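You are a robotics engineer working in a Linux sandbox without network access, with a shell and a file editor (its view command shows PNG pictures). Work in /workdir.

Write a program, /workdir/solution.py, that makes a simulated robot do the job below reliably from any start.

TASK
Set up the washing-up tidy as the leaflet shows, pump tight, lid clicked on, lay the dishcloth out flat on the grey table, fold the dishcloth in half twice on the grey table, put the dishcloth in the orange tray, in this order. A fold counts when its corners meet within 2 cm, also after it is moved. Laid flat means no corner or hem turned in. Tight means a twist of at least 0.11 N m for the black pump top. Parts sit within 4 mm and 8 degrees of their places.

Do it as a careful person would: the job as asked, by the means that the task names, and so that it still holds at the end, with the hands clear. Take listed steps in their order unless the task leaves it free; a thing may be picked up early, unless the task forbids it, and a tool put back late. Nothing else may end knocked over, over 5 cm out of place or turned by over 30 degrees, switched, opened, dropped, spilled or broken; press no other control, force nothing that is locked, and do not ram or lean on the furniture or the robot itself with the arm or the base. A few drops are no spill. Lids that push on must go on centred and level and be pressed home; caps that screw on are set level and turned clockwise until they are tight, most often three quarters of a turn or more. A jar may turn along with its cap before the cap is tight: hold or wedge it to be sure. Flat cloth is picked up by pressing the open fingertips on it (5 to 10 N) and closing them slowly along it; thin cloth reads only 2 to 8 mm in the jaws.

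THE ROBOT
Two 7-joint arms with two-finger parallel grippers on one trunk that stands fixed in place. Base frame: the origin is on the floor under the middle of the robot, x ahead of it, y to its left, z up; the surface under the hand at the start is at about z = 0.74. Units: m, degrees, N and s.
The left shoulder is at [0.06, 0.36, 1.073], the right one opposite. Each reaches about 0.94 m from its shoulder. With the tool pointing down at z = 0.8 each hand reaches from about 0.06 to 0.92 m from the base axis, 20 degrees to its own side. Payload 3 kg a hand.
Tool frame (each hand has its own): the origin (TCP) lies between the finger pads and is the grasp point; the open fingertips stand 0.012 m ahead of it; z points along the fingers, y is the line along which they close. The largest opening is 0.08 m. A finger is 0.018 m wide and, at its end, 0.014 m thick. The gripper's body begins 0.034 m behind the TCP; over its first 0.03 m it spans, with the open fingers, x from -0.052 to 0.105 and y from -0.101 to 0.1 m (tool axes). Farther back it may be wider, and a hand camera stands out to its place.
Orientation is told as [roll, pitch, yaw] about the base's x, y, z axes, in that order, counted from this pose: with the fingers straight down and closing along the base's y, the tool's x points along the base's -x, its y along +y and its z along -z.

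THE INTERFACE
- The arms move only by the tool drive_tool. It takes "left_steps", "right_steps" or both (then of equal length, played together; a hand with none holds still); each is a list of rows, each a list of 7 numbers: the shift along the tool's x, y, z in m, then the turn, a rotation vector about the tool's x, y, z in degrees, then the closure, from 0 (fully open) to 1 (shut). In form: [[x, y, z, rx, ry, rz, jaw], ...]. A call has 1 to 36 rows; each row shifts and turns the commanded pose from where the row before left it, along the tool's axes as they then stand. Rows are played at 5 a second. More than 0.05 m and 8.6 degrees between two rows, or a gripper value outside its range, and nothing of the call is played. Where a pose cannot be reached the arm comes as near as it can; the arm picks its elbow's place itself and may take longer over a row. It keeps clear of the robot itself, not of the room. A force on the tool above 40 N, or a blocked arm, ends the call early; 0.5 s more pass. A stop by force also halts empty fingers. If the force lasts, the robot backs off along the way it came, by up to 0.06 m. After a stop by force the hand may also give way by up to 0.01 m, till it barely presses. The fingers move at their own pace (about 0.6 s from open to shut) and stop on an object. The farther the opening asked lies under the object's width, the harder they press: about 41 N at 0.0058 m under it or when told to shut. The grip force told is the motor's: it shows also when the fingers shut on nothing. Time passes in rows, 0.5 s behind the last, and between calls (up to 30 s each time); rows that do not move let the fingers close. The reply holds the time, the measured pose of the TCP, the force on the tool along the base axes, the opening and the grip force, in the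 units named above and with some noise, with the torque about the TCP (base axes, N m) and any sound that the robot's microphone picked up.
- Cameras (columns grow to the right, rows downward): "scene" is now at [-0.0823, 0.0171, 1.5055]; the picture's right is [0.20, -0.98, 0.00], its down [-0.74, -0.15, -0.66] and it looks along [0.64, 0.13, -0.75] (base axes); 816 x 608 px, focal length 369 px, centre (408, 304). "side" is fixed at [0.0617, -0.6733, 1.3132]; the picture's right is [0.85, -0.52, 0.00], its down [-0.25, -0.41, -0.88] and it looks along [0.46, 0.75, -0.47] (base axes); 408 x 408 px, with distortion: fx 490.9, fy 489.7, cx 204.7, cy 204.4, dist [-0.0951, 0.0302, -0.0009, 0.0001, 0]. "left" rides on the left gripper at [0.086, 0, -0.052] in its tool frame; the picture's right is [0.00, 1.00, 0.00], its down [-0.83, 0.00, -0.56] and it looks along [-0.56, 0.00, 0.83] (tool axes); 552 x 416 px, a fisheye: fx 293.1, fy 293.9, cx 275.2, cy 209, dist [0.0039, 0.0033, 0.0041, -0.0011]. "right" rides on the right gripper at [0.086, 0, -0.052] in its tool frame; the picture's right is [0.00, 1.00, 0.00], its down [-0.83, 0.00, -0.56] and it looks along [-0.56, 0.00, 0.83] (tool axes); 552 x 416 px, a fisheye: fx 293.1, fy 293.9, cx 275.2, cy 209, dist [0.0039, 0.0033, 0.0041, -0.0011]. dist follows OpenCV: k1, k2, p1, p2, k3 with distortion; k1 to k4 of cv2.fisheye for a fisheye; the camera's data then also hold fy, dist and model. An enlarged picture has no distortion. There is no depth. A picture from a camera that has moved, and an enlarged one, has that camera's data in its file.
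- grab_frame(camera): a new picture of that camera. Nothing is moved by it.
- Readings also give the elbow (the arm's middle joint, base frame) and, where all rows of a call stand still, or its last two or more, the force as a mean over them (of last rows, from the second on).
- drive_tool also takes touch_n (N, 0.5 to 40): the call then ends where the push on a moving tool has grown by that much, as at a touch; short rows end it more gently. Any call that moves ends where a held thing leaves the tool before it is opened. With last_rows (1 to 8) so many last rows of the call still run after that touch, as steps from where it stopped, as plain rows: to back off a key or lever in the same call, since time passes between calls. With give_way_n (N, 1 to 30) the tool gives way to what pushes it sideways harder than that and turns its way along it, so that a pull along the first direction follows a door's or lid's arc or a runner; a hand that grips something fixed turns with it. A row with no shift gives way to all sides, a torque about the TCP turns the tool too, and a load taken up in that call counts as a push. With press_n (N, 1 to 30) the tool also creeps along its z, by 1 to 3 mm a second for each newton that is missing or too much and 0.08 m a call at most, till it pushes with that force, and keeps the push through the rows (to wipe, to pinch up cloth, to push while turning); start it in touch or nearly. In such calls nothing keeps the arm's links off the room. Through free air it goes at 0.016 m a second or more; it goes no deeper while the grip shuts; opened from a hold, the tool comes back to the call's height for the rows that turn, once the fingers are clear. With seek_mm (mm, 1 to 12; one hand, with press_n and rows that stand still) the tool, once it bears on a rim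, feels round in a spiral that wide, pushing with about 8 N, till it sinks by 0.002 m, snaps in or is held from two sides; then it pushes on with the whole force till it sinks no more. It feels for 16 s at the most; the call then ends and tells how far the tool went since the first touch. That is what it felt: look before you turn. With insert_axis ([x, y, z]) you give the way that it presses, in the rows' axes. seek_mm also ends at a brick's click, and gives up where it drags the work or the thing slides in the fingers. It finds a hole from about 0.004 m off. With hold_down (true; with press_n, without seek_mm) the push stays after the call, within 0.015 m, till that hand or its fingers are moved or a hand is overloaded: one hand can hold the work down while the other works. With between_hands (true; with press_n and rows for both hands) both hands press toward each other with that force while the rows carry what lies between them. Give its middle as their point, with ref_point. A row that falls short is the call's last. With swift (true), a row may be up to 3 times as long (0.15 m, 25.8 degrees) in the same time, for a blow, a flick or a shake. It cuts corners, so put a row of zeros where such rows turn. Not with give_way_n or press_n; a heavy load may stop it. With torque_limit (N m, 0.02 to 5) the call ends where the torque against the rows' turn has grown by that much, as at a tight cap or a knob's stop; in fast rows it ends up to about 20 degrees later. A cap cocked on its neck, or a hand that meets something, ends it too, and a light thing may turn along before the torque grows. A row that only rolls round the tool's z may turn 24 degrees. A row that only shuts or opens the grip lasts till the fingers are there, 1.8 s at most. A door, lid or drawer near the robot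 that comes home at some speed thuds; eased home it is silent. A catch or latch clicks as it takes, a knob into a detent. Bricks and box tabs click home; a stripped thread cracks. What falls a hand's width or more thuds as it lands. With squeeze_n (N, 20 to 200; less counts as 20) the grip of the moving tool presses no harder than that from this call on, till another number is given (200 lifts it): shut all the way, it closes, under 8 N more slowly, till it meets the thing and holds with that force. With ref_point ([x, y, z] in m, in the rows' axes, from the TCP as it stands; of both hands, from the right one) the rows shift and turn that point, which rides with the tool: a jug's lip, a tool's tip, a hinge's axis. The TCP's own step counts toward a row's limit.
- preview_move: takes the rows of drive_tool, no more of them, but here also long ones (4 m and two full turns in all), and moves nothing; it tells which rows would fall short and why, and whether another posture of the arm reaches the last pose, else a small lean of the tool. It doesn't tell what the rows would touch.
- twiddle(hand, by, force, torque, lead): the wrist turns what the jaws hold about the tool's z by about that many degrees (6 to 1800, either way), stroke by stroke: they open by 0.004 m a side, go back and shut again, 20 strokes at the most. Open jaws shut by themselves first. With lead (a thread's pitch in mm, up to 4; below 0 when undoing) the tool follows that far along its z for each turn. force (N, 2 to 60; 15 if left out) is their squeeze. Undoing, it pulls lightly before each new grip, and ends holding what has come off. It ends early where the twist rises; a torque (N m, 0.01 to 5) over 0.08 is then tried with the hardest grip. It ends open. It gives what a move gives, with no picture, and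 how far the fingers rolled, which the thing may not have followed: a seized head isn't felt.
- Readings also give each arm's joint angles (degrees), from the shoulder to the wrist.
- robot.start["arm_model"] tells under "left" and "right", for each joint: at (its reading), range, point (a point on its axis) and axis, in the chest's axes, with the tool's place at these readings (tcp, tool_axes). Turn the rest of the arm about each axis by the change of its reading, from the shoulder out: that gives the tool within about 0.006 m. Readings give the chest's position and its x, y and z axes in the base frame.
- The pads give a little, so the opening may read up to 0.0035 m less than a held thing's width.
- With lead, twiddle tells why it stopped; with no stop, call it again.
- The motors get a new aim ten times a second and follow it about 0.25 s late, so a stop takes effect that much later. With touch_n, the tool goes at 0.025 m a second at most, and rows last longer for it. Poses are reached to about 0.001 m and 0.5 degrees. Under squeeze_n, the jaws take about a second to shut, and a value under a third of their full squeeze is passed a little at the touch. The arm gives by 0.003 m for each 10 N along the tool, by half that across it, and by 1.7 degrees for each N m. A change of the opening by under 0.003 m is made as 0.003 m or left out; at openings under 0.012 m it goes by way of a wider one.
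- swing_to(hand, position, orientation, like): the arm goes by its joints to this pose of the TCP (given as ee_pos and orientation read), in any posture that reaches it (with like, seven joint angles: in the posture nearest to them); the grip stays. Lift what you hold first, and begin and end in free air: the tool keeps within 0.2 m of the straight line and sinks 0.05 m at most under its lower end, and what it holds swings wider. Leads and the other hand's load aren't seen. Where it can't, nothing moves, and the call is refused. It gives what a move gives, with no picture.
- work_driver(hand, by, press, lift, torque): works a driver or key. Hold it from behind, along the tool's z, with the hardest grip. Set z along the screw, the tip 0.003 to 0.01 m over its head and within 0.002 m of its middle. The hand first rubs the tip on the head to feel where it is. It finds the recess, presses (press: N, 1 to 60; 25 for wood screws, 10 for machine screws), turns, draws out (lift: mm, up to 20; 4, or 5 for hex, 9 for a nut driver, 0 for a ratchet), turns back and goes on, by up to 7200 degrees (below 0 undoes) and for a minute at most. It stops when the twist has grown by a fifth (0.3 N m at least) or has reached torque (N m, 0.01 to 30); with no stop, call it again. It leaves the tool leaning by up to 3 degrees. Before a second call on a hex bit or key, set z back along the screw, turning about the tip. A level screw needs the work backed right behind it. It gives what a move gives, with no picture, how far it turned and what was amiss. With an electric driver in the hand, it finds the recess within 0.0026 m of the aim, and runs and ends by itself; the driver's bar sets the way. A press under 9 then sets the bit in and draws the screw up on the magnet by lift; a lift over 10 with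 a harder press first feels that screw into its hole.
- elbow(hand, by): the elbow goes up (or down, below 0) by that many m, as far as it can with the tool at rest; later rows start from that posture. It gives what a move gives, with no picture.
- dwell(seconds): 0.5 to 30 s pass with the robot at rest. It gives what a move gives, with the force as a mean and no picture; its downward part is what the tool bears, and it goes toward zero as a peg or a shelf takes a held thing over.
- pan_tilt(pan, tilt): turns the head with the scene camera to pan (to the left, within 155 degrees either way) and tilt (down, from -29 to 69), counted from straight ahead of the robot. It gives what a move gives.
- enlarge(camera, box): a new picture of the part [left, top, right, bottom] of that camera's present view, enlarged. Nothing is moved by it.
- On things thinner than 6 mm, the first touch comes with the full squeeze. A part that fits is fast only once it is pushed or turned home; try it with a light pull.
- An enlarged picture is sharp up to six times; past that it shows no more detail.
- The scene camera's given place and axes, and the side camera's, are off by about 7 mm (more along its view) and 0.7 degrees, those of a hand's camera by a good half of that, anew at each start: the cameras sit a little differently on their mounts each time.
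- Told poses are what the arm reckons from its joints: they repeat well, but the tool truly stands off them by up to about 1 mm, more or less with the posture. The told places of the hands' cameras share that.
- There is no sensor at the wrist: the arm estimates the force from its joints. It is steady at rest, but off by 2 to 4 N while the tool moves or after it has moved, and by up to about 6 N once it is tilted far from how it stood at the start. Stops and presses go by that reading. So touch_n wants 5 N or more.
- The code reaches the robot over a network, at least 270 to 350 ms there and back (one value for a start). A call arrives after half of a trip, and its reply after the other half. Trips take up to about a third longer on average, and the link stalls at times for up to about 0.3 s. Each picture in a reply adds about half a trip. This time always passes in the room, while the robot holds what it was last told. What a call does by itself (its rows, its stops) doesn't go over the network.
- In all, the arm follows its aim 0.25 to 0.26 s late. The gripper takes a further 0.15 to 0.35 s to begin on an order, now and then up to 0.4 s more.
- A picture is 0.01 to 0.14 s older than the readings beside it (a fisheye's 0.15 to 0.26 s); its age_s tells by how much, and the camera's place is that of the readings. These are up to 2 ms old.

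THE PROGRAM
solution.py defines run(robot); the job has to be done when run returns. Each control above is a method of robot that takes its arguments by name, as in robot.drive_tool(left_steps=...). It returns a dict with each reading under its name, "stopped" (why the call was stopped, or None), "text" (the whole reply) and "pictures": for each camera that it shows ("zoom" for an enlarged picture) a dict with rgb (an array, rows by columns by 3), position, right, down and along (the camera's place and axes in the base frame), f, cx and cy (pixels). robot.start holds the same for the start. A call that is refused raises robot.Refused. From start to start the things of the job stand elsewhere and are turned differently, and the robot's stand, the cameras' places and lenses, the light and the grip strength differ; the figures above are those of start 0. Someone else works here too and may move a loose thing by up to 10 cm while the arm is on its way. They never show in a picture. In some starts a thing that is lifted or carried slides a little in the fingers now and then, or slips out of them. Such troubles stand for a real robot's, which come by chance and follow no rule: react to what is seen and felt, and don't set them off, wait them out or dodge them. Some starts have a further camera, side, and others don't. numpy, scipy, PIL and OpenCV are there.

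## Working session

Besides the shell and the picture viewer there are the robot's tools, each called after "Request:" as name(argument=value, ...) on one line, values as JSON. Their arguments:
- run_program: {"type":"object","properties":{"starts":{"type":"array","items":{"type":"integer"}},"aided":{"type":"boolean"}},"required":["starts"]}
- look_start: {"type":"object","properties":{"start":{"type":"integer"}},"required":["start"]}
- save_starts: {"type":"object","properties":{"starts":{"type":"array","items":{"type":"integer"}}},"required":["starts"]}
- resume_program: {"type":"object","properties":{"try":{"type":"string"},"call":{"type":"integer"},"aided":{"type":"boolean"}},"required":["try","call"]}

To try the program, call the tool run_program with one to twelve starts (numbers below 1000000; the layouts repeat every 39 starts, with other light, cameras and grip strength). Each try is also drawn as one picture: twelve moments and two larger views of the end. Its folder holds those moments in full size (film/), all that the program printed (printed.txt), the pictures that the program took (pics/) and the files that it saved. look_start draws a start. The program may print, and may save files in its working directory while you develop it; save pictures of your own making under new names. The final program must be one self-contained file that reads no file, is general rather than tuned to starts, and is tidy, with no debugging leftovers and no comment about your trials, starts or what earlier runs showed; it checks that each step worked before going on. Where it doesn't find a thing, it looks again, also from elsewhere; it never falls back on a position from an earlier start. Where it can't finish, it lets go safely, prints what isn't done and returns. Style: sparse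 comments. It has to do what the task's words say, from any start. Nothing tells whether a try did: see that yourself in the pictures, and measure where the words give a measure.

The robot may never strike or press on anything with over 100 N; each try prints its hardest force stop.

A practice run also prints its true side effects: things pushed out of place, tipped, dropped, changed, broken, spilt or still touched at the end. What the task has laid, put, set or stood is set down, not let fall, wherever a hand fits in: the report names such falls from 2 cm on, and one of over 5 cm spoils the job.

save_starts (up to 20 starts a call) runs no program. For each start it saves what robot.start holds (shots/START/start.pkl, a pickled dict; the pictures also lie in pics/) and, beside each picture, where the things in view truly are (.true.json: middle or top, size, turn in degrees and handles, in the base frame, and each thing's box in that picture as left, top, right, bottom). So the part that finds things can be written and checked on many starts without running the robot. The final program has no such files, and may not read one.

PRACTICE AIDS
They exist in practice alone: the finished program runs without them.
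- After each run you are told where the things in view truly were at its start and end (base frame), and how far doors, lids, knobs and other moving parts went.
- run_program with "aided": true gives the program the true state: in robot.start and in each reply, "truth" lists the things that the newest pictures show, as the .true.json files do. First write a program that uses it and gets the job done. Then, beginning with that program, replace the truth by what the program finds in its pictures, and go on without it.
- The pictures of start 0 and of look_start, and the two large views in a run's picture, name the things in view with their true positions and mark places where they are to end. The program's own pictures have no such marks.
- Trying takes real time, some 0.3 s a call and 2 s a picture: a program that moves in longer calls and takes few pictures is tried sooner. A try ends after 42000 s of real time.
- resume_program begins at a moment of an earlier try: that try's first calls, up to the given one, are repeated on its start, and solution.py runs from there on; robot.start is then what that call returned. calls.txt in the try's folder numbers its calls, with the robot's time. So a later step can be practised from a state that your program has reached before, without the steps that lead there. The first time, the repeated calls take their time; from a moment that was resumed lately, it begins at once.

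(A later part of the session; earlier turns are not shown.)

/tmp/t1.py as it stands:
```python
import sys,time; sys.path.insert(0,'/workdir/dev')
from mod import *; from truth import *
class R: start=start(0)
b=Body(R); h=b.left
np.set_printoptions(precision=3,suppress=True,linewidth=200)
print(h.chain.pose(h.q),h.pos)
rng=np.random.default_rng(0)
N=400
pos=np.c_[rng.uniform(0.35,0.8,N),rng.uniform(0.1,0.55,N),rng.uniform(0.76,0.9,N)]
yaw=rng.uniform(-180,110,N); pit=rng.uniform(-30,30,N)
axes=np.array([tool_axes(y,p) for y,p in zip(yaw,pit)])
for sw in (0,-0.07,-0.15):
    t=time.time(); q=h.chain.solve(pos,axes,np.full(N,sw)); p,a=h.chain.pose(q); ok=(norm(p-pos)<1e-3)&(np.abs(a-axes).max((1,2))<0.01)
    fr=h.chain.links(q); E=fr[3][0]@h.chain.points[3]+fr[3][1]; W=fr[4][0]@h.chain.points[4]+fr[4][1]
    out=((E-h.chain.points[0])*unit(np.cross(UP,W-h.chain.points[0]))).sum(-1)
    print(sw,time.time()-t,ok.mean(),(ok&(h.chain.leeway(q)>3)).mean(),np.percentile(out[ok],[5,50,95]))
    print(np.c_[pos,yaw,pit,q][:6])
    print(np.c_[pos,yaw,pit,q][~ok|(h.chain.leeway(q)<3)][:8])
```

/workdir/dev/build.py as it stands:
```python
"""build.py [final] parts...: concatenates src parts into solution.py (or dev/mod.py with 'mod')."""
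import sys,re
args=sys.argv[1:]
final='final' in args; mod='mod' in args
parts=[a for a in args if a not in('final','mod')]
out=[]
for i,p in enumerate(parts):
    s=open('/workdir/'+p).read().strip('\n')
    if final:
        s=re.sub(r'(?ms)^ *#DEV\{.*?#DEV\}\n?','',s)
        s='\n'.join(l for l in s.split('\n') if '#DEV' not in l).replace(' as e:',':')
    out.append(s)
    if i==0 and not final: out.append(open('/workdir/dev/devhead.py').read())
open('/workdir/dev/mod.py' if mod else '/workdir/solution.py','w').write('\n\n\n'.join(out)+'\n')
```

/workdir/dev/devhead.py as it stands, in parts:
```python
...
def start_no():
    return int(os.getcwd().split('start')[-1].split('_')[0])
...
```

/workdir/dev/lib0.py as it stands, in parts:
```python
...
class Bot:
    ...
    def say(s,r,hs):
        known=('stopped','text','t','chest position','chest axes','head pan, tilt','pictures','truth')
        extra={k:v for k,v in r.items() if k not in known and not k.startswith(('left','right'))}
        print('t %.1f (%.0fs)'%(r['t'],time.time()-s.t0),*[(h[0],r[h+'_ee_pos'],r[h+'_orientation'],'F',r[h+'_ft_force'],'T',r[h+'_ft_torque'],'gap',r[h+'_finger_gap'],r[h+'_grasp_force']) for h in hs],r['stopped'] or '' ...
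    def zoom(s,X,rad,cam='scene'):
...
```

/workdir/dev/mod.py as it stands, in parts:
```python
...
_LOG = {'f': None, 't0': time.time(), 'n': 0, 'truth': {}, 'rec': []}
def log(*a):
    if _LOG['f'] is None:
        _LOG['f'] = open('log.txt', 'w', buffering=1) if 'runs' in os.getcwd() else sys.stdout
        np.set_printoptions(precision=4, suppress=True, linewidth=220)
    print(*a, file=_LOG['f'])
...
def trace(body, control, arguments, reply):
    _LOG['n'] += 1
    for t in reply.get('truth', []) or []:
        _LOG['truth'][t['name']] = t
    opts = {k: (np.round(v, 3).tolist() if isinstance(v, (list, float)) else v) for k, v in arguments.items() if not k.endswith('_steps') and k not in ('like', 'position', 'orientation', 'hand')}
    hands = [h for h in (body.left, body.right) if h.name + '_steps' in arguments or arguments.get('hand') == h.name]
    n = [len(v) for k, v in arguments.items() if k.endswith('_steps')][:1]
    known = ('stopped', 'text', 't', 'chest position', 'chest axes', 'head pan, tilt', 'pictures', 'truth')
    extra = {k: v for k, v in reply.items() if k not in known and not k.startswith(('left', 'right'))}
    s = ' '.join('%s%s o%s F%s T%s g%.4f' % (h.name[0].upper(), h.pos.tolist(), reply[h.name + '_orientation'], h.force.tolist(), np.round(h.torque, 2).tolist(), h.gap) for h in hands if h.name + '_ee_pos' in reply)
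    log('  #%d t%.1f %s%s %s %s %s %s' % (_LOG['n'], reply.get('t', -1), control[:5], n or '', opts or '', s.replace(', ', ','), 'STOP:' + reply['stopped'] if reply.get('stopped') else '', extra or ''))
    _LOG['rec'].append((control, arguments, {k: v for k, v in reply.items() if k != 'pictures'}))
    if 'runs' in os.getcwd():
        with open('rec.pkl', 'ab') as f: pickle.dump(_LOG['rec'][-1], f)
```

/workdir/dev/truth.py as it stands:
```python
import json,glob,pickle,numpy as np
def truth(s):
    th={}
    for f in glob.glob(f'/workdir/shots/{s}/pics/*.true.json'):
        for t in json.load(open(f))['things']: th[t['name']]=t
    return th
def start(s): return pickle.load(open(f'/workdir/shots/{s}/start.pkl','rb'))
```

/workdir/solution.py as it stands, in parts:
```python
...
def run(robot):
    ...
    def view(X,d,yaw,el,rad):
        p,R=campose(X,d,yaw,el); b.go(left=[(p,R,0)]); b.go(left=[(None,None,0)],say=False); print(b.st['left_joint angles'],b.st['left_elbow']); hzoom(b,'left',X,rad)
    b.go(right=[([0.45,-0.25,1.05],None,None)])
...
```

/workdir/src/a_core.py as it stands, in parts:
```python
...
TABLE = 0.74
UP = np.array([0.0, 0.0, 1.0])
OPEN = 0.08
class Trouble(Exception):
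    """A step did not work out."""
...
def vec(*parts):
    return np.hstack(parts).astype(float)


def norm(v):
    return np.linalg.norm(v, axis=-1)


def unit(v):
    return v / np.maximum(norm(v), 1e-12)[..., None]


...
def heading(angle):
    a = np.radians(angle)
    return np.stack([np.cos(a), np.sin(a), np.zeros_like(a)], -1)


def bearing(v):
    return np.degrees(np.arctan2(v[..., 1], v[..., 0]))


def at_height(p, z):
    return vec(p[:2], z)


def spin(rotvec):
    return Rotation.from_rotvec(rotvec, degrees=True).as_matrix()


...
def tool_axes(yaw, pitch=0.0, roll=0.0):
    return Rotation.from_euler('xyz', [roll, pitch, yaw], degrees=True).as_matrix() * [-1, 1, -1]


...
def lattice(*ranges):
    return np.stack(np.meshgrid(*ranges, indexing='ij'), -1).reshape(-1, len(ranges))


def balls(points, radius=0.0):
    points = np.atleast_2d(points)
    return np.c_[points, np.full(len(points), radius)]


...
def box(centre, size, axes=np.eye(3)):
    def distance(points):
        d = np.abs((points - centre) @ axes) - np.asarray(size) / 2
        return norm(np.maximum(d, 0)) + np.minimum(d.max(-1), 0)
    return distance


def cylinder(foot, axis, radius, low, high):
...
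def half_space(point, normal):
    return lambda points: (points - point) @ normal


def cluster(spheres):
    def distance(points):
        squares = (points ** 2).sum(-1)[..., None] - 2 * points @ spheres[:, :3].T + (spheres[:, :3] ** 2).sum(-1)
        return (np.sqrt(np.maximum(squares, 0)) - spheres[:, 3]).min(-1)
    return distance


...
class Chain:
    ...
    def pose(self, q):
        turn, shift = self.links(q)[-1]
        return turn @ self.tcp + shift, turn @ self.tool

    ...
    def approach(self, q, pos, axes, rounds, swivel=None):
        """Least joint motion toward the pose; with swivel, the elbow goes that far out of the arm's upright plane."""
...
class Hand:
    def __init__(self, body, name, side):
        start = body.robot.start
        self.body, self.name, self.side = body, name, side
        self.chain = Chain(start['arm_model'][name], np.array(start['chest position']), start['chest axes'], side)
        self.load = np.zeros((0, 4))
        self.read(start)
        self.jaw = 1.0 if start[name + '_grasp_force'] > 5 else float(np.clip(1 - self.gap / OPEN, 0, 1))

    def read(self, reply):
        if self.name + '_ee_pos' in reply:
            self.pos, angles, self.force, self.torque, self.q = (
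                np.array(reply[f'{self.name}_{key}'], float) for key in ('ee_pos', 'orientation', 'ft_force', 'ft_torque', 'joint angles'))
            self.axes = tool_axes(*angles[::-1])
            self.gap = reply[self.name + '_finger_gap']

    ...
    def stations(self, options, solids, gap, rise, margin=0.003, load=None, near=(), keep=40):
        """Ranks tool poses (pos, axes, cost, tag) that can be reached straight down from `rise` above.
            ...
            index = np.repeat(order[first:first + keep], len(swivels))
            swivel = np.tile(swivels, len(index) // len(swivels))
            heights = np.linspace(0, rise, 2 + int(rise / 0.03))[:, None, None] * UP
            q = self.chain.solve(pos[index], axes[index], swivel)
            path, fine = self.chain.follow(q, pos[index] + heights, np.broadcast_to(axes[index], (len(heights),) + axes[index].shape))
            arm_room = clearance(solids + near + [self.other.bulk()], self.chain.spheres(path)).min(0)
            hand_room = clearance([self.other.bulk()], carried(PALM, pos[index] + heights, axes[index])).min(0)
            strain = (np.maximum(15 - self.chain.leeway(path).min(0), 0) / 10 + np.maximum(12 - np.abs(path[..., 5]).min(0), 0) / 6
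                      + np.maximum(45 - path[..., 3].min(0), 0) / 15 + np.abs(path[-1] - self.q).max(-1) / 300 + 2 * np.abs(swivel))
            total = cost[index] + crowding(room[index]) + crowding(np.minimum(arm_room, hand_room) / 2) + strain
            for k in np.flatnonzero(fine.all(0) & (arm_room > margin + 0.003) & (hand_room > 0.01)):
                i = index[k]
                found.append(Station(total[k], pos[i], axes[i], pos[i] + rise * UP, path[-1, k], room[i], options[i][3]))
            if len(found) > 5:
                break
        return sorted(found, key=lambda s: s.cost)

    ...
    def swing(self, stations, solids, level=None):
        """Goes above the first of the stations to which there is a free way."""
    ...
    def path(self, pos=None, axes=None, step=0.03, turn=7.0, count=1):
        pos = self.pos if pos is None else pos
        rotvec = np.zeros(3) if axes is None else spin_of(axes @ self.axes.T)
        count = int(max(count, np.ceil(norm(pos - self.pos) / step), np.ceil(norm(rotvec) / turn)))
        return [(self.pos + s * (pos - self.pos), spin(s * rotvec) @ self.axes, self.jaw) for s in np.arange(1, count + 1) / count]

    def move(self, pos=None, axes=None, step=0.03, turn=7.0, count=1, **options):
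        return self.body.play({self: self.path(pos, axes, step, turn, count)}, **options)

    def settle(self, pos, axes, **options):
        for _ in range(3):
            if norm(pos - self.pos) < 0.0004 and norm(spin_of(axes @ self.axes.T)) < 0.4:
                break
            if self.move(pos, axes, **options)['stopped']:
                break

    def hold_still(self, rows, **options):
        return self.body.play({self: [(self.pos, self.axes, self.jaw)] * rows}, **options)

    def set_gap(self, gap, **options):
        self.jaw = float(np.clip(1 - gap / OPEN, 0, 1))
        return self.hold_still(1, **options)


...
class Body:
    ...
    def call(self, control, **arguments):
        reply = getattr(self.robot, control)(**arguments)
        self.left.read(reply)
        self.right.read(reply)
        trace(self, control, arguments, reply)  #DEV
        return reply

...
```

```bash
cd /workdir; sed -i '/lever\[..., 0\] = 0/d' src/a_core.py; python3 dev/build.py mod src/a_core.py; python3 /tmp/t1.py
```

```text
(array([0.475, 0.428, 0.996]), array([[-1.,  0., -0.],
       [ 0.,  1.,  0.],
       [ 0.,  0., -1.]])) [0.474 0.428 0.996]
0 0.06776213645935059 0.9925 0.94 [-0.  0.  0.]
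[[  0.637   0.191   0.88  -90.82    5.918  17.402  24.492  -0.017 114.691  -8.356  42.815 -67.206]
 [  0.471   0.522   0.847 -71.503  23.475 -17.396   9.739  -0.037 144.72  -44.727  34.468 -49.609]
 [  0.368   0.143   0.787  21.627   1.94   36.393  13.082  -0.021 157.807   9.282  10.273  48.842]
 [  0.357   0.102   0.856 -88.113  -1.957  41.184   0.254  -0.163 158.309   4.159  20.155 -50.988]
 [  0.716   0.245   0.866 -26.4    14.724  10.921  42.358  -0.014  84.224  -4.202  67.685 -13.412]
 [  0.761   0.546   0.771   8.883  -2.757 -14.887  53.47   -0.011  83.003   0.452  40.786  -6.351]]
[[   0.586    0.43     0.785  103.057  -21.07    -4.363   29.181   -0.012  124.859  -37.857   35.387  131.652]
 [   0.391    0.189    0.83   -37.278  -26.893   19.92    12.604   -0.014  171.54   -15.265  -30.871   -2.412]
 [   0.704    0.26     0.878   88.719  -28.231   15.098   35.527   -0.014   97.004  -32.337   59.173  123.553]
 [   0.767    0.253    0.831  -15.825   24.927    9.356   81.701    0.695   17.718   -3.441  105.275   -6.448]
 [   0.786    0.236    0.772 -172.115  -20.728    8.058   69.623    0.462   48.434    5.1     81.775 -165.631]
 [   0.357    0.394    0.801   12.175  -24.515   -2.435   19.605    0.003  179.805    5.825  -43.759    4.659]
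 [   0.48     0.318    0.874  107.116   -9.941    7.455    2.383   -0.15   149.066  -16.416   33.787  128.502]
 [   0.533    0.425    0.88  -175.717   23.314    1.925    8.118   -0.043  150.401   54.802   -2.967  130.895]]
-0.07 0.06918001174926758 0.9925 0.9475 [-0.07 -0.07 -0.07]
[[   0.637    0.191    0.88   -90.82     5.918   51.167   29.565  -35.217  114.409   15.891   43.781  -83.283]
 [   0.471    0.522    0.847  -71.503   23.475 -140.43   -16.343  125.544  146.89   -22.723   27.19   -64.892]
 [   0.368    0.143    0.787   21.627    1.94   -94.191  -19.537  139.624  153.981   51.717   18.37    18.301]
 [   0.357    0.102    0.856  -88.113   -1.957  -49.091  -12.842   96.406  156.436   35.406   24.738  -73.135]
 [   0.716    0.245    0.866  -26.4     14.724   36.354   48.05   -33.737   83.581   21.384   70.198  -27.455]
 [   0.761    0.546    0.771    8.883   -2.757    8.178   58.93   -29.657   81.289   35.747   46.367  -24.447]]
[[   0.452    0.319    0.887 -168.22    24.51   -71.423  -12.738   98.426  159.642   83.326   -3.241 -222.762]
 [   0.78     0.186    0.763 -177.902  -13.521   38.876   96.624  -87.467   43.812   92.038   96.981 -183.152]
 [   0.767    0.253    0.831  -15.825   24.927   26.077   93.163  -96.362   27.763   89.205  113.677  -18.992]
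 [   0.786    0.236    0.772 -172.115  -20.728   24.5     96.091  -90.053   27.634   94.686  105.073 -175.253]
 [   0.368    0.504    0.814 -178.917  -13.817 -133.745  -14.086  116.27   157.603   16.993   30.621 -212.914]
 [   0.357    0.394    0.801   12.175  -24.515   22.118   21.66   -26.196  179.785   -6.567  -43.807   17.444]
 [   0.723    0.505    0.771 -163.907   17.49    13.627   48.899  -24.031  104.082   47.886   17.782 -208.41 ]
 [   0.354    0.302    0.868  -20.276   -7.246  -15.656  -19.243   40.605  175.547   45.618   16.774  -39.769]]
-0.15 0.06984639167785645 0.9925 0.9275 [-0.15  -0.15  -0.136]
[[   0.637    0.191    0.88   -90.82     5.918   73.304   45.378  -60.945  112.184   42.922   52.944  -99.911]
 [   0.471    0.522    0.847  -71.503   23.475 -120.06   -31.598  111.404  147.378   14.414   25.919  -91.499]
 [   0.368    0.143    0.787   21.627    1.94   -71.428  -32.837  119.897  151.334   70.984   31.837    6.367]
 [   0.357    0.102    0.856  -88.113   -1.957  -46.075  -28.735   96.305  153.673   57.769   35.872  -88.255]
 [   0.716    0.245    0.866  -26.4     14.724   57.268   75.397  -75.628   80.131   62.349   89.26   -44.634]
 [   0.761    0.546    0.771    8.883   -2.757   30.692   88.134  -74.923   77.838   86.618   73.506  -37.841]]
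[[   0.717    0.531    0.785  -21.675   20.713   30.841   97.113  -88.111   69.561   77.949   95.935  -61.011]
 [   0.678    0.543    0.812 -170.786   -0.65    31.335   57.945  -55.684  100.459   57.633   56.021 -219.37 ]
 [   0.452    0.319    0.887 -168.22    24.51   -66.833  -28.035   94.858  159.037   91.913   10.869  134.838]
 [   0.78     0.186    0.763 -177.902  -13.521   39.105   99.753  -94.436   44.33    99.251   99.602 -183.13 ]
 [   0.767    0.253    0.831  -15.825   24.927   22.917   93.963 -101.774   22.772   95.413  114.658  -16.769]
 [   0.786    0.236    0.772 -172.115  -20.728   11.224   96.223  -96.422    5.491  102.038  104.2   -165.944]
 [   0.368    0.504    0.814 -178.917  -13.817 -119.014  -29.502  107.133  155.301   42.962   38.699  128.731]
 [   0.452    0.246    0.878 -178.721   28.147  -66.023  -29.322  104.139  154.087  108.871    8.784  119.047]]
```

```bash
cd /workdir; sed -i 's|np.abs(path\[-1\] - self.q).max(-1) / 300 + 2 \* np.abs(swivel))|np.abs(path[-1] - self.q).max(-1) / 300 + np.abs(q[:, 2]) / 200)|' src/a_core.py
cat > src/b_room.py <<'E'
# ---------------------------------------------------------------- the things

Pose = namedtuple('Pose', 'pos axes')

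# Round parts as stacked cylinders (radius, from, to) on their own z axis; the pump's spout lies along its x.
ROUND = {
    'bottle': [(0.025, 0, 0.076), (0.02, 0.076, 0.082), (0.013, 0.082, 0.098)],
    'dish': [(0.028, 0, 0.028)],
    'brush': [(0.0235, 0, 0.03), (0.016, 0.03, 0.064)],
    'tin': [(0.022, 0, 0.075)],
    'lid': [(0.0225, 0, 0.017)],
    'pump': [(0.003, 0, 0.05), (0.017, 0.05, 0.0675), (0.01, 0.0675, 0.09)]}
BOXES = {'base': (0.216, 0.08, 0.022), 'block': (0.048, 0.048, 0.056), 'tray': (0.19, 0.24, 0.022)}
WELLS = {'bottle': (-0.07, 0.026), 'dish': (0.0, 0.029), 'tin': (0.07, 0.023)}
WELL_FLOOR = 0.006
COLLAR = 0.059


def upright(pos, yaw=0.0):
    return Pose(np.array(pos, float), spin(yaw * UP))


def on(pose, local):
    return pose.pos + np.asarray(local, float) @ pose.axes.T


def solids_of(name, pose):
    if name in BOXES:
        return [box(on(pose, UP * BOXES[name][2] / 2), BOXES[name], pose.axes)]
    if name == 'leaflet':
        return [box(on(pose, (0.096, 0, 0.1325)), (0.012, 0.43, 0.335), pose.axes @ spin([0, 36, 0]))]
    solids = [cylinder(pose.pos, pose.axes[:, 2], *part) for part in ROUND[name]]
    if name == 'pump':
        solids.append(box(on(pose, (0.02, 0, 0.0833)), (0.028, 0.007, 0.007), pose.axes))
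    return solids


def spheres_of(name, pose):
    rims = [(r * np.cos(a), r * np.sin(a), z) for r, *ends in ROUND[name] for z in ends for a in np.arange(8) * np.pi / 4]
    return balls(on(pose, rims), 0.002)


class Room:
    """What is known of where things are."""

    def __init__(self):
        self.things = {}
        self.wall = None
        self.front = None
        self.cloth = np.zeros((0, 4))

    def solids(self, *without):
        solids = [half_space(TABLE * UP, UP), half_space(vec(0, self.wall, 0), vec(0, -1, 0)),
                  half_space(vec(self.front + 0.705, 0, 0), vec(-1, 0, 0)),
                  box(vec(self.front + 0.4, self.wall - 1.4, 0.5), (0.9, 1.0, 0.86)),
                  cylinder(vec(-0.1, 0, 0), UP, 0.13, 0, 1.7)]
        if len(self.cloth) and 'cloth' not in without:
            solids.append(cluster(self.cloth))
        return solids + [s for name, pose in self.things.items() if name not in without for s in solids_of(name, pose)]

    def seat(self, name):
        if name in WELLS:
            return on(self.things['base'], (WELLS[name][0], 0, WELL_FLOOR))
        holder, height = {'pump': ('bottle', 0.036), 'brush': ('dish', 0.004), 'lid': ('tin', 0.069)}[name]
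        return self.things[holder].pos + height * UP
E
cat > dev/aided.py <<'E'
NAMES = {'tidy base': 'base', 'brown soap bottle': 'bottle', 'black pump top': 'pump', 'pump block': 'block', 'brush dish': 'dish',
         'round pot brush': 'brush', 'steel tin': 'tin', 'wooden tin lid': 'lid', 'orange tray': 'tray', 'tidy leaflet': 'leaflet'}


def project(p, X):
    d = np.asarray(X, float) - p['position']; x = d @ p['right']; y = d @ p['down']; z = d @ p['along']
    if p.get('model') == 'fisheye':
        r = np.hypot(x, y) + 1e-12; t = np.arctan2(r, z); k = p['dist']; t2 = t * t
        s = t * (1 + t2 * (k[0] + t2 * (k[1] + t2 * (k[2] + t2 * k[3])))) / r
    else: s = 1 / np.maximum(z, 1e-6)
    return np.stack([p['cx'] + p['f'] * x * s, p['cy'] + p.get('fy', p['f']) * y * s], -1)


class TrueEyes:
    def __init__(self, body, room):
        self.body, self.room = body, room
        self.side = None
        self.take(body.robot.start, body.robot.start['pictures'].get('left') if body.robot.start.get('pictures') else None)

    def look(self, camera='left'):
        r = self.body.call('grab_frame', camera=camera)
        self.take(r, r['pictures'][camera] if camera == 'left' else None)
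        return r['pictures'][camera]

    def take(self, reply, pic):
        room = self.room
        for t in reply.get('truth', []):
            _LOG['truth'][t['name']] = t
            if t['name'] == 'grey table':
                room.wall, room.front = t['top'][1] + 0.45, t['top'][0] - 0.3525
                room.things.setdefault('leaflet', upright((t['top'][0] + 0.096, t['top'][1] + 0.17, TABLE)))
            if t['name'] == 'dishcloth':
                c = np.array(t['centre']); room.cloth = balls([vec(c[:2] + d, t['top_z'] - 0.06) for d in lattice([-0.03, 0.03], [-0.03, 0.03])], 0.06)
            n = NAMES.get(t['name'])
            if n is None: continue
            c = np.array(t['centre'])
            if n == 'leaflet':
                room.things[n] = upright(at_height(c, TABLE) - 0.0965 * heading(t['yaw'] + 90), t['yaw'] + 90)
            elif n == 'pump':
                if t['tilt'] < 20:
                    s = heading(t['yaw'] - 90)
                    room.things[n] = upright(c - 0.0085 * s - 0.045 * UP, t['yaw'] - 90)
                else:
                    el = np.radians(90 - t['tilt'])
                    a = heading(t['yaw'] - 90) * np.cos(el) + UP * np.sin(el)
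                    best = []
                    for sg in (1, -1):
                        s = sg * heading(t['yaw']) * np.cos(np.radians(24)) - UP * np.sin(np.radians(24))
                        s = unit(s - a * (s @ a))
                        P = Pose(c - 0.0085 * s - 0.045 * a, np.c_[s, np.cross(a, s), a])
                        v = 0
                        if pic is not None:
                            uv = project(pic, on(P, [(0.02, 0, 0.0833), (0.028, 0, 0.0833), (0, 0, 0.085), (0, 0, 0.06), (-0.012, 0, 0.06), (0.012, 0, 0.06)])).astype(int)
                            im = pic['rgb']; v = im[np.clip(uv[:, 1], 0, im.shape[0] - 1), np.clip(uv[:, 0], 0, im.shape[1] - 1)].mean()
                            v -= im[np.clip(project(pic, on(P, [(0, 0, 0.01), (0, 0, 0.025)])).astype(int)[:, 1], 0, im.shape[0] - 1), np.clip(project(pic, on(P, [(0, 0, 0.01), (0, 0, 0.025)])).astype(int)[:, 0], 0, im.shape[1] - 1)].mean() * 0.5
                        best.append((v, sg, P))
                    if pic is not None or n not in room.things:
                        room.things[n] = min(best, key=lambda b: b[0])[2]
            else:
                room.things[n] = upright(c - t['size'][2] / 2 * UP, t['yaw'])


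def show(*names):
    for k, t in _LOG['truth'].items():
        if NAMES.get(k) in names: log('   TRUE', NAMES[k], t['centre'], 'yaw', t['yaw'], 'tilt', t['tilt'], t['foot_top_z'], {a: b for a, b in t.items() if a not in ('name', 'centre', 'size', 'yaw', 'tilt', 'foot_top_z', 'box')} or '')
E
cat > dev/asm0.py <<'E'
# Grip heights over the part's foot, and how far the foot goes into its seat.
GRIPS = {'bottle': (0.069, 0.074), 'dish': (0.029,), 'brush': (0.052,), 'tin': (0.052, 0.062), 'lid': (0.0185,)}
WIDTH = {'bottle': 0.05, 'dish': 0.056, 'brush': 0.032, 'tin': 0.044, 'lid': 0.045, 'pump': 0.034}
SINK = {'bottle': 0.016, 'dish': 0.016, 'brush': 0.024, 'tin': 0.016, 'lid': 0.006}
YAWS = np.arange(-180, 180, 10.0)
RISE = 0.12


class Assembly:
    def __init__(self, body, room, eyes):
        self.body, self.room, self.eyes, self.hand = body, room, eyes, body.left

    def park(self, hand, pos):
        options = [(vec(pos), tool_axes(yaw), abs(yaw) / 50, None) for yaw in (0, -20, 20)]
        hand.swing(hand.stations(options, self.room.solids(), hand.gap, 0.0), self.room.solids())

    def stations_at(self, name, foot, pitch, gap, heights, rise=RISE, holder=None):
        options = [(foot + h * UP, tool_axes(yaw, pitch), 30 * (h - heights[0]), (pitch, h)) for yaw in YAWS for h in heights]
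        near = solids_of(name, upright(foot))
        return self.hand.stations(options, self.room.solids(name, holder), gap, rise, near=near, margin=0.0005 if holder else 0.003)

    def plan_carry(self, name):
        best = None
        for pitch in (0, 10, -10, 20, -20, 30, -30, 40, -40):
            if best and best[0] < abs(pitch) / 10:
                break
            for h in GRIPS[name]:
                h += 0.009 * abs(np.sin(np.radians(pitch))) * (name in ('dish', 'lid'))
                picks = self.stations_at(name, self.room.things[name].pos, pitch, min(WIDTH[name] + 0.02, OPEN), [h])
                puts = picks and self.put_stations(name, pitch, h)
                if puts:
                    cost = abs(pitch) / 10 + picks[0].cost + puts[0].cost + 30 * (h - GRIPS[name][0])
                    if not best or cost < best[0]:
                        best = cost, picks
        if not best:
            raise Trouble(f'the {name} cannot be reached')
        log('plan', name, round(best[0], 2), best[1][0].tag, 'room %.4f' % best[1][0].room, np.round(best[1][0].q))
        return best[1]

    def put_stations(self, name, pitch, h):
        holder = {'brush': 'dish', 'lid': 'tin'}.get(name, 'base')
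        return self.stations_at(name, self.room.seat(name), pitch, WIDTH[name] + 0.008, [h], holder=holder)

    def pick(self, name, stations):
        hand, room = self.hand, self.room
        hand.set_gap(min(WIDTH[name] + 0.02, OPEN))
        station = hand.swing(stations, room.solids())
        self.eyes.look()
        pos = room.things[name].pos + station.tag[1] * UP
        hand.move(pos + 0.03 * UP, station.axes)
        hand.settle(pos + 0.03 * UP, station.axes)
        if hand.move(pos, station.axes, touch_n=8)['stopped']:
            raise Trouble('touched')
        hand.set_gap(0)
        hand.move(station.above, step=0.02)
        held = Pose((room.things[name].pos - pos) @ station.axes, station.axes.T)
        hand.load = spheres_of(name, held)
        room.things.pop(name)
        return station

    def put(self, name, station):
        hand, room = self.hand, self.room
        station = hand.swing(self.put_stations(name, *station.tag), room.solids(), level=12)
        self.eyes.look(); show(name); room.things.pop(name, None)
        pos = room.seat(name) + station.tag[1] * UP
        over = pos + (SINK[name] + 0.006) * UP
        hand.move(over, station.axes)
        hand.settle(over, station.axes)
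        hand.move(pos - 0.006 * UP, touch_n=6, step=0.004)
        log('   short by %.4f' % (hand.pos[2] - pos[2]))
        if hand.pos[2] - pos[2] > 0.004 or name == 'lid':
            hand.hold_still(10, press_n=25 if name == 'lid' else 10, seek_mm=4, insert_axis=(-UP @ hand.axes).tolist())
            log('   short by %.4f' % (hand.pos[2] - pos[2]))
        hand.set_gap(WIDTH[name] + 0.008)
        hand.load = np.zeros((0, 4))
        hand.move(hand.pos + RISE * UP)
        self.eyes.look(); show(name, 'base')

    def carry(self, name):
        self.put(name, self.pick(name, self.plan_carry(name)))


def run(robot):
    body, room = Body(robot), Room()
    eyes = TrueEyes(body, room)
    job = Assembly(body, room, eyes)
    try:
        job.park(body.right, (0.38, -0.4, 1.1))
        job.park(body.left, (0.42, 0.3, 1.1))
        eyes.look('scene'); eyes.look()
        for name in ('bottle', 'dish', 'brush', 'tin', 'lid'):
            job.carry(name)
    except Trouble as e:
        log('TROUBLE', e); print('TROUBLE', e)
E
cat > dev/fake.py <<'E'
"""Kinematic stand-in for the robot: only for catching coding errors and timing plans."""
import sys; sys.path.insert(0,'/workdir/dev')
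import numpy as np, mod
from mod import *
from truth import truth, start
class Fake:
    class Refused(Exception): pass
    def __init__(s,n):
        s.start=dict(start(n)); s.T=truth(n); s.start['truth']=list(s.T.values()); s.b=Body(s); s.t=0; s.first=True
        s.q={h.name:h.q for h in (s.b.left,s.b.right)}; s.gap={'left':0.08,'right':0.08}
    def reply(s):
        r={'t':s.t,'stopped':None,'text':'','pictures':s.start['pictures']}
        for h in (s.b.left,s.b.right):
            p,a=h.chain.pose(s.q[h.name]); n=h.name
            r.update({n+'_ee_pos':p.round(4).tolist(),n+'_orientation':Rotation.from_matrix(a*[-1,1,-1]).as_euler('xyz',degrees=True).round(1).tolist(),n+'_ft_force':[0,0,0],n+'_ft_torque':[0,0,0],n+'_joint angles':s.q[n].round(1).tolist(),n+'_finger_gap':s.gap[n],n+'_grasp_force':0})
        return r
    def swing_to(s,hand,position,orientation,like): s.q[hand]=np.array(like); s.t+=2; return s.reply()
    def drive_tool(s,left_steps=None,right_steps=None,**kw):
        for h,rows in ((s.b.left,left_steps),(s.b.right,right_steps)):
            if not rows: continue
            p,a=h.chain.pose(s.q[h.name])
            for r in rows:
                assert norm(np.array(r[:3]))<0.0501 and (norm(np.array(r[3:6]))<8.6 or abs(r[5])<24.01),r
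                p=p+a@r[:3]; a=a@spin(r[3:6]); s.q[h.name]=h.chain.approach(s.q[h.name],p,a,3); s.gap[h.name]=0.08*(1-r[6])
        s.t+=0.8+0.2*len(left_steps or right_steps); return s.reply()
    def __getattr__(s,n): return lambda **kw: s.reply()
E
python3 dev/build.py mod src/a_core.py src/b_room.py dev/aided.py dev/asm0.py; cat > /tmp/t2.py <<'E'
from fake import *
import time
for n in range(20):
    f=Fake(n); body,room=Body(f),Room(); eyes=TrueEyes(body,room); job=Assembly(body,room,eyes); t=time.time()
    out=[]; mod.log=lambda *a: out.append(' '.join(map(str,a))) if a[0] in('plan',) else None
    try:
        job.park(body.right,(0.38,-0.4,1.1)); job.park(body.left,(0.42,0.3,1.1))
        for name in ('bottle','dish','brush','tin','lid'):
            job.carry(name); room.things[name]=upright(room.seat(name))
            if name=='bottle': room.things['pump']=upright(room.seat('pump'),bearing(room.things['base'].axes[:,0])-90)
    except Trouble as e: out.append('TROUBLE '+str(e))
    print(n,'%.1fs'%(time.time()-t),f.t,' | '.join(o.split('[')[0].replace('plan ','').replace('np.float64','')[:48] for o in out))
E
PYTHONPATH=dev python3 /tmp/t2.py
```

```text
Traceback (most recent call last):
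  File "/tmp/t2.py", line 1, in <module>
    from fake import *
  File "/workdir/dev/fake.py", line 3, in <module>
    import numpy as np, mod
  File "/workdir/dev/mod.py", line 4, in <module>
    import cv2
ModuleNotFoundError: No module named 'cv2'
```

```bash
cd /workdir; echo $PYTHONPATH; PYTHONPATH=$PYTHONPATH:dev python3 /tmp/t2.py
```

```text
0 6.9s 100.0 bottle 2.16 (0, (0.074)) room 0.0100  | dish 2.1 (10, (0.030562833599002373)) room 0.017 | brush 0.88 (0, (0.052)) room 0.0220  | tin 2.07 (-10, (0.062)) room 0.0183  | lid 1.44 (0, (0.0185)) room 0.0060 
1 7.9s 105.99999999999999 bottle 2.18 (0, (0.074)) room 0.0100  | dish 3.46 (10, (0.030562833599002373)) room 0.01 | brush 5.38 (40, (0.052)) room 0.0134  | tin 4.93 (-20, (0.062)) room 0.0068  | lid 2.63 (10, (0.02006283359900237)) room 0.0062
2 8.5s 99.99999999999999 bottle 2.35 (0, (0.074)) room 0.0100  | dish 3.37 (10, (0.030562833599002373)) room 0.01 | brush 1.35 (0, (0.052)) room 0.0220  | tin 2.46 (0, (0.062)) room 0.0140  | lid 3.7 (10, (0.02006283359900237)) room 0.0062 
3 10.7s 106.0 bottle 3.11 (0, (0.074)) room 0.0100  | dish 2.66 (10, (0.030562833599002373)) room 0.01 | brush 6.17 (-20, (0.052)) room 0.0074  | tin 1.14 (0, (0.062)) room 0.0210  | lid 2.13 (0, (0.0185)) room 0.0060 
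4 5.8s 92.19999999999999 bottle 2.1 (0, (0.074)) room 0.0100  | dish 2.44 (0, (0.029)) room 0.0170  | brush 0.8 (0, (0.052)) room 0.0220  | tin 0.78 (0, (0.062)) room 0.0210  | lid 1.62 (0, (0.0185)) room 0.0060 
5 6.4s 100.19999999999999 bottle 2.47 (0, (0.074)) room 0.0100  | dish 3.67 (0, (0.029)) room 0.0150  | brush 1.67 (0, (0.052)) room 0.0220  | tin 1.23 (0, (0.062)) room 0.0210  | lid 1.5 (0, (0.0185)) room 0.0060 
6 4.1s 102.19999999999999 bottle 7.84 (-40, (0.074)) room 0.0034  | dish 2.18 (0, (0.029)) room 0.0170  | brush 0.88 (0, (0.052)) room 0.0220  | tin 0.83 (0, (0.062)) room 0.0210  | lid 1.49 (0, (0.0185)) room 0.0060 
7 6.3s 98.19999999999999 bottle 1.99 (0, (0.074)) room 0.0100  | dish 2.27 (0, (0.029)) room 0.0170  | brush 1.77 (10, (0.052)) room 0.0194  | tin 7.44 (-30, (0.062)) room 0.0081  | lid 2.75 (0, (0.0185)) room 0.0060 
8 4.1s 38.40000000000001 bottle 2.88 (0, (0.074)) room 0.0100  | dish 3.3 (-10, (0.030562833599002373)) room 0.01 | TROUBLE the brush cannot be reached
9 4.6s 104.0 bottle 5.42 (-30, (0.074)) room 0.0102  | dish 3.31 (-10, (0.030562833599002373)) room 0.0 | brush 2.62 (-10, (0.052)) room 0.0145  | tin 0.98 (0, (0.062)) room 0.0210  | lid 1.78 (0, (0.0185)) room 0.0060 
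10 6.8s 95.99999999999997 bottle 1.98 (0, (0.074)) room 0.0100  | dish 2.5 (0, (0.029)) room 0.0162  | brush 1.05 (0, (0.052)) room 0.0220  | tin 0.76 (0, (0.062)) room 0.0210  | lid 3.86 (-10, (0.02006283359900237)) room 0.006
11 8.9s 91.99999999999999 bottle 2.16 (0, (0.074)) room 0.0100  | dish 2.64 (10, (0.030562833599002373)) room 0.01 | brush 1.82 (10, (0.052)) room 0.0195  | tin 5.46 (-20, (0.062)) room 0.0084  | lid 3.29 (10, (0.02006283359900237)) room 0.0062
12 7.3s 92.0 bottle 3.53 (-10, (0.074)) room 0.0084  | dish 2.54 (-10, (0.030562833599002373)) room 0.0 | brush 1.27 (0, (0.052)) room 0.0220  | tin 0.83 (0, (0.062)) room 0.0210  | lid 1.64 (0, (0.0185)) room 0.0060 
13 7.5s 110.19999999999999 bottle 2.84 (0, (0.074)) room 0.0100  | dish 3.73 (0, (0.029)) room 0.0089  | brush 0.82 (0, (0.052)) room 0.0220  | tin 1.67 (0, (0.062)) room 0.0210  | lid 1.68 (0, (0.0185)) room 0.0060 
14 5.5s 104.19999999999999 bottle 1.96 (0, (0.074)) room 0.0100  | dish 2.55 (0, (0.029)) room 0.0170  | brush 0.88 (0, (0.052)) room 0.0220  | tin 2.6 (0, (0.062)) room 0.0119  | lid 1.49 (0, (0.0185)) room 0.0060 
15 9.5s 111.59999999999998 bottle 2.01 (0, (0.074)) room 0.0100  | dish 3.98 (0, (0.029)) room 0.0170  | brush 0.92 (0, (0.052)) room 0.0220  | tin 4.47 (-20, (0.062)) room 0.0146  | lid 4.42 (-20, (0.02157818128993102)) room 0.006
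16 5.8s 98.0 bottle 2.11 (0, (0.074)) room 0.0100  | dish 2.44 (10, (0.030562833599002373)) room 0.01 | brush 0.91 (0, (0.052)) room 0.0220  | tin 0.75 (0, (0.062)) room 0.0210  | lid 1.5 (0, (0.0185)) room 0.0060 
17 6.3s 100.19999999999999 bottle 2.33 (0, (0.074)) room 0.0100  | dish 4.56 (30, (0.0335)) room 0.0186  | brush 1.44 (0, (0.052)) room 0.0220  | tin 1.33 (0, (0.062)) room 0.0210  | lid 2.0 (0, (0.0185)) room 0.0060 
18 9.4s 109.99999999999999 bottle 1.96 (0, (0.074)) room 0.0100  | dish 4.2 (10, (0.030562833599002373)) room 0.014 | brush 2.15 (0, (0.052)) room 0.0189  | tin 3.03 (10, (0.062)) room 0.0183  | lid 2.75 (10, (0.02006283359900237)) room 0.0062
19 5.2s 108.39999999999999 bottle 2.04 (0, (0.074)) room 0.0100  | dish 3.51 (-10, (0.030562833599002373)) room 0.0 | brush 4.79 (-20, (0.052)) room 0.0030  | tin 0.9 (0, (0.062)) room 0.0210  | lid 5.34 (-20, (0.02157818128993102)) room 0.004
```

```bash
cd /workdir; python3 - <<'E'
s=open('dev/asm0.py').read()
s=s.replace("""        eyes.look('scene'); eyes.look()
""","""        eyes.look('scene'); eyes.look()
        if start_no() >= 39:
            h = body.left; h.set_gap(0)
            for x in (0.5, 0.65):
                st = h.stations([(vec(x, room.wall - 0.05, 0.95), tool_axes(90, -70), 0, None), (vec(x, room.wall - 0.05, 0.95), tool_axes(-90, 70), 0, None)], room.solids(), 0, 0)
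                h.swing(st, room.solids())
                h.move(h.pos + [0, 0.1, 0], touch_n=6, step=0.003)
                log('WALL tip', h.pos + 0.012 * h.axes[:, 2], 'edge', room.wall - 0.005)
                h.move(h.pos - [0, 0.06, 0])
            return
""")
open('dev/asm0.py','w').write(s)
E
python3 dev/build.py src/a_core.py src/b_room.py dev/aided.py dev/asm0.py
```

```text
(no output)
```

Request:
run_program(starts=[0,3,47,45], aided=true)

```text
start 0: the program ran to its end; ended at 18 s after 12 calls; force stops 1, the hardest at 48 N; side effects: st bottle is still touched; picture: runs/009_start0/film.png
truly, at the start (base frame, m): tidy base middle [0.737, 0.398, 0.751], turned 91.0 degrees; brown soap bottle middle [0.527, 0.503, 0.789], turned 24.0 degrees; brush dish middle [0.478, 0.295, 0.754], turned 95.0 degrees; steel tin middle [0.61, 0.525, 0.777], turned -11.0 degrees; round pot brush middle [0.485, 0.383, 0.772], turned 107.0 degrees; black pump top middle [0.606, 0.327, 0.754], turned -64.0 degrees; wooden tin lid middle [0.639, 0.242, 0.748], turned -25.0 degrees; dishcloth middle [0.654, 0.066, 0.756], its own corners [[0.624, 0.073, 0.741], [0.607, 0.003, 0.748], [0.685, -0.021, 0.741], [0.691, 0.191, 0.741]], 28% lying open; grey table top [0.748, 0.14, 0.74], turned -90.0 degrees; tray top [0.556, -0.181, 0.744], turned -96.0 degrees; pump block middle [0.589, 0.422, 0.768], turned -72.0 degrees; orange tray middle [0.556, -0.181, 0.751], turned -96.0 degrees
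truly, at the end (base frame, m): tidy base middle [0.737, 0.398, 0.751], turned 91.0 degrees; brown soap bottle middle [0.482, 0.534, 0.789], turned 29.0 degrees; brush dish middle [0.478, 0.295, 0.754], turned 95.0 degrees; steel tin middle [0.61, 0.525, 0.777], turned -11.0 degrees; round pot brush middle [0.485, 0.383, 0.772], turned 107.0 degrees; black pump top middle [0.606, 0.327, 0.754], turned -64.0 degrees; wooden tin lid middle [0.639, 0.242, 0.748], turned -25.0 degrees; dishcloth middle [0.654, 0.066, 0.756], its own corners [[0.624, 0.073, 0.741], [0.607, 0.003, 0.748], [0.685, -0.021, 0.741], [0.691, 0.191, 0.741]], 28% lying open; grey table top [0.748, 0.14, 0.74], turned -90.0 degrees; tray top [0.556, -0.181, 0.744], turned -96.0 degrees; pump block middle [0.589, 0.422, 0.768], turned -72.0 degrees
TROUBLE touched

start 3: the program ran to its end; ended at 182 s after 99 calls; force stops 0; side effects: none; picture: runs/009_start3/film.png
truly, at the start (base frame, m): tidy base middle [0.598, 0.44, 0.751], turned -4.0 degrees; brown soap bottle middle [0.401, 0.389, 0.789], turned -25.0 degrees; brush dish middle [0.36, 0.129, 0.754], turned 49.0 degrees; steel tin middle [0.612, 0.201, 0.777], turned -81.0 degrees; round pot brush middle [0.424, 0.495, 0.772], turned -159.0 degrees; black pump top middle [0.602, 0.292, 0.754], turned -131.0 degrees; wooden tin lid middle [0.448, 0.202, 0.748], turned 20.0 degrees; dishcloth middle [0.54, 0.022, 0.759], its own corners [[0.514, 0.025, 0.741], [0.48, -0.049, 0.75], [0.543, -0.064, 0.743], [0.619, 0.145, 0.741]], 29% lying open; grey table top [0.648, 0.09, 0.74], turned -90.0 degrees; tray top [0.506, -0.174, 0.744], turned -80.0 degrees; pump block middle [0.511, 0.35, 0.768], turned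 -91.0 degrees; orange tray middle [0.506, -0.174, 0.751], turned -80.0 degrees; tidy leaflet middle [0.84, 0.24, 0.873], turned -90.0 degrees
truly, at the end (base frame, m): tidy base middle [0.598, 0.441, 0.751], turned -4.0 degrees; brown soap bottle middle [0.528, 0.446, 0.795], turned 35.0 degrees; brush dish middle [0.599, 0.441, 0.76], turned 49.0 degrees; steel tin middle [0.667, 0.437, 0.783], turned -48.0 degrees; round pot brush middle [0.599, 0.442, 0.782], turned 121.0 degrees; black pump top middle [0.602, 0.292, 0.754], turned -131.0 degrees; wooden tin lid middle [0.667, 0.437, 0.824], turned 26.0 degrees; dishcloth middle [0.54, 0.022, 0.759], its own corners [[0.514, 0.025, 0.741], [0.48, -0.049, 0.75], [0.543, -0.064, 0.743], [0.619, 0.145, 0.741]], 29% lying open; grey table top [0.648, 0.09, 0.74], turned -90.0 degrees; tray top [0.506, -0.174, 0.744], turned -80.0 degrees; pump block middle [0.511, 0.35, 0.768], turned -91.0 degrees; tidy leaflet middle [0.84, 0.24, 0.873], turned -90.0 degrees; orange tray middle [0.506, -0.174, 0.751], turned -80.0 degrees

start 47: the program ran to its end; ended at 23 s after 11 calls; force stops 0; side effects: none; picture: runs/009_start47/film.png
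truly, at the start (base frame, m): tidy base middle [0.582, 0.363, 0.751], turned -89.0 degrees; brown soap bottle middle [0.399, 0.317, 0.789], turned -4.0 degrees; brush dish middle [0.425, 0.515, 0.754], turned 67.0 degrees; steel tin middle [0.49, 0.336, 0.777], turned -170.0 degrees; round pot brush middle [0.52, 0.562, 0.772], turned -44.0 degrees; black pump top middle [0.376, 0.184, 0.754], turned -11.0 degrees; wooden tin lid middle [0.335, 0.511, 0.748], turned -103.0 degrees; dishcloth middle [0.504, 0.096, 0.755], its own corners [[0.478, 0.106, 0.741], [0.466, -0.003, 0.741], [0.48, 0.009, 0.744], [0.603, 0.208, 0.741]], 27% lying open; grey table top [0.598, 0.14, 0.74], turned -90.0 degrees; tray top [0.434, -0.174, 0.744], turned -92.0 degrees; pump block middle [0.481, 0.427, 0.768], turned -70.0 degrees; orange tray middle [0.434, -0.174, 0.751], turned -92.0 degrees; tidy leaflet middle [0.803, 0.337, 0.873], turned -86.0 degrees
truly, at the end (base frame, m): tidy base middle [0.582, 0.363, 0.751], turned -89.0 degrees; brown soap bottle middle [0.399, 0.317, 0.789], turned -4.0 degrees; brush dish middle [0.425, 0.515, 0.754], turned 67.0 degrees; steel tin middle [0.49, 0.336, 0.777], turned -170.0 degrees; round pot brush middle [0.52, 0.562, 0.772], turned -44.0 degrees; black pump top middle [0.376, 0.184, 0.754], turned -11.0 degrees; wooden tin lid middle [0.335, 0.511, 0.748], turned -103.0 degrees; dishcloth middle [0.504, 0.096, 0.755], its own corners [[0.478, 0.106, 0.741], [0.466, -0.003, 0.741], [0.48, 0.009, 0.744], [0.603, 0.208, 0.741]], 27% lying open; grey table top [0.598, 0.14, 0.74], turned -90.0 degrees; tray top [0.434, -0.174, 0.744], turned -92.0 degrees; pump block middle [0.481, 0.427, 0.768], turned -70.0 degrees; tidy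 leaflet middle [0.803, 0.337, 0.873], turned -86.0 degrees; drip stand insert middle [0.724, -0.585, 0.937], turned -90.0 degrees; orange tray middle [0.434, -0.174, 0.751], turned -92.0 degrees; drip stand middle [0.729, -0.585, 0.926], turned -90.0 degrees

start 45: the program ran to its end; ended at 23 s after 11 calls; force stops 0; side effects: none; picture: runs/009_start45/film.png
truly, at the start (base frame, m): tidy base middle [0.712, 0.293, 0.751], turned 89.0 degrees; brown soap bottle middle [0.718, 0.522, 0.789], turned 74.0 degrees; brush dish middle [0.611, 0.445, 0.754], turned 25.0 degrees; steel tin middle [0.447, 0.201, 0.777], turned -145.0 degrees; round pot brush middle [0.613, 0.197, 0.772], turned -21.0 degrees; black pump top middle [0.418, 0.46, 0.754], turned 96.0 degrees; wooden tin lid middle [0.605, 0.279, 0.748], turned -152.0 degrees; dishcloth middle [0.592, 0.032, 0.759], its own corners [[0.576, 0.046, 0.741], [0.543, -0.019, 0.768], [0.567, -0.038, 0.808], [0.712, 0.113, 0.745]], 21% lying open; grey table top [0.698, 0.09, 0.74], turned -90.0 degrees; tray top [0.551, -0.172, 0.744], turned -82.0 degrees; pump block middle [0.527, 0.359, 0.768], turned -111.0 degrees; orange tray middle [0.551, -0.172, 0.751], turned -82.0 degrees
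truly, at the end (base frame, m): tidy base middle [0.712, 0.293, 0.751], turned 89.0 degrees; brown soap bottle middle [0.718, 0.522, 0.789], turned 74.0 degrees; brush dish middle [0.611, 0.445, 0.754], turned 25.0 degrees; steel tin middle [0.447, 0.201, 0.777], turned -145.0 degrees; round pot brush middle [0.613, 0.197, 0.772], turned -21.0 degrees; black pump top middle [0.418, 0.46, 0.754], turned 96.0 degrees; wooden tin lid middle [0.605, 0.279, 0.748], turned -152.0 degrees; dishcloth middle [0.592, 0.032, 0.759], its own corners [[0.576, 0.046, 0.741], [0.543, -0.019, 0.768], [0.567, -0.038, 0.808], [0.712, 0.113, 0.745]], 21% lying open; grey table top [0.698, 0.09, 0.74], turned -90.0 degrees; tray top [0.551, -0.172, 0.744], turned -82.0 degrees; pump block middle [0.527, 0.359, 0.768], turned -111.0 degrees; tidy leaflet middle [0.906, 0.177, 0.873], turned -94.0 degrees
```

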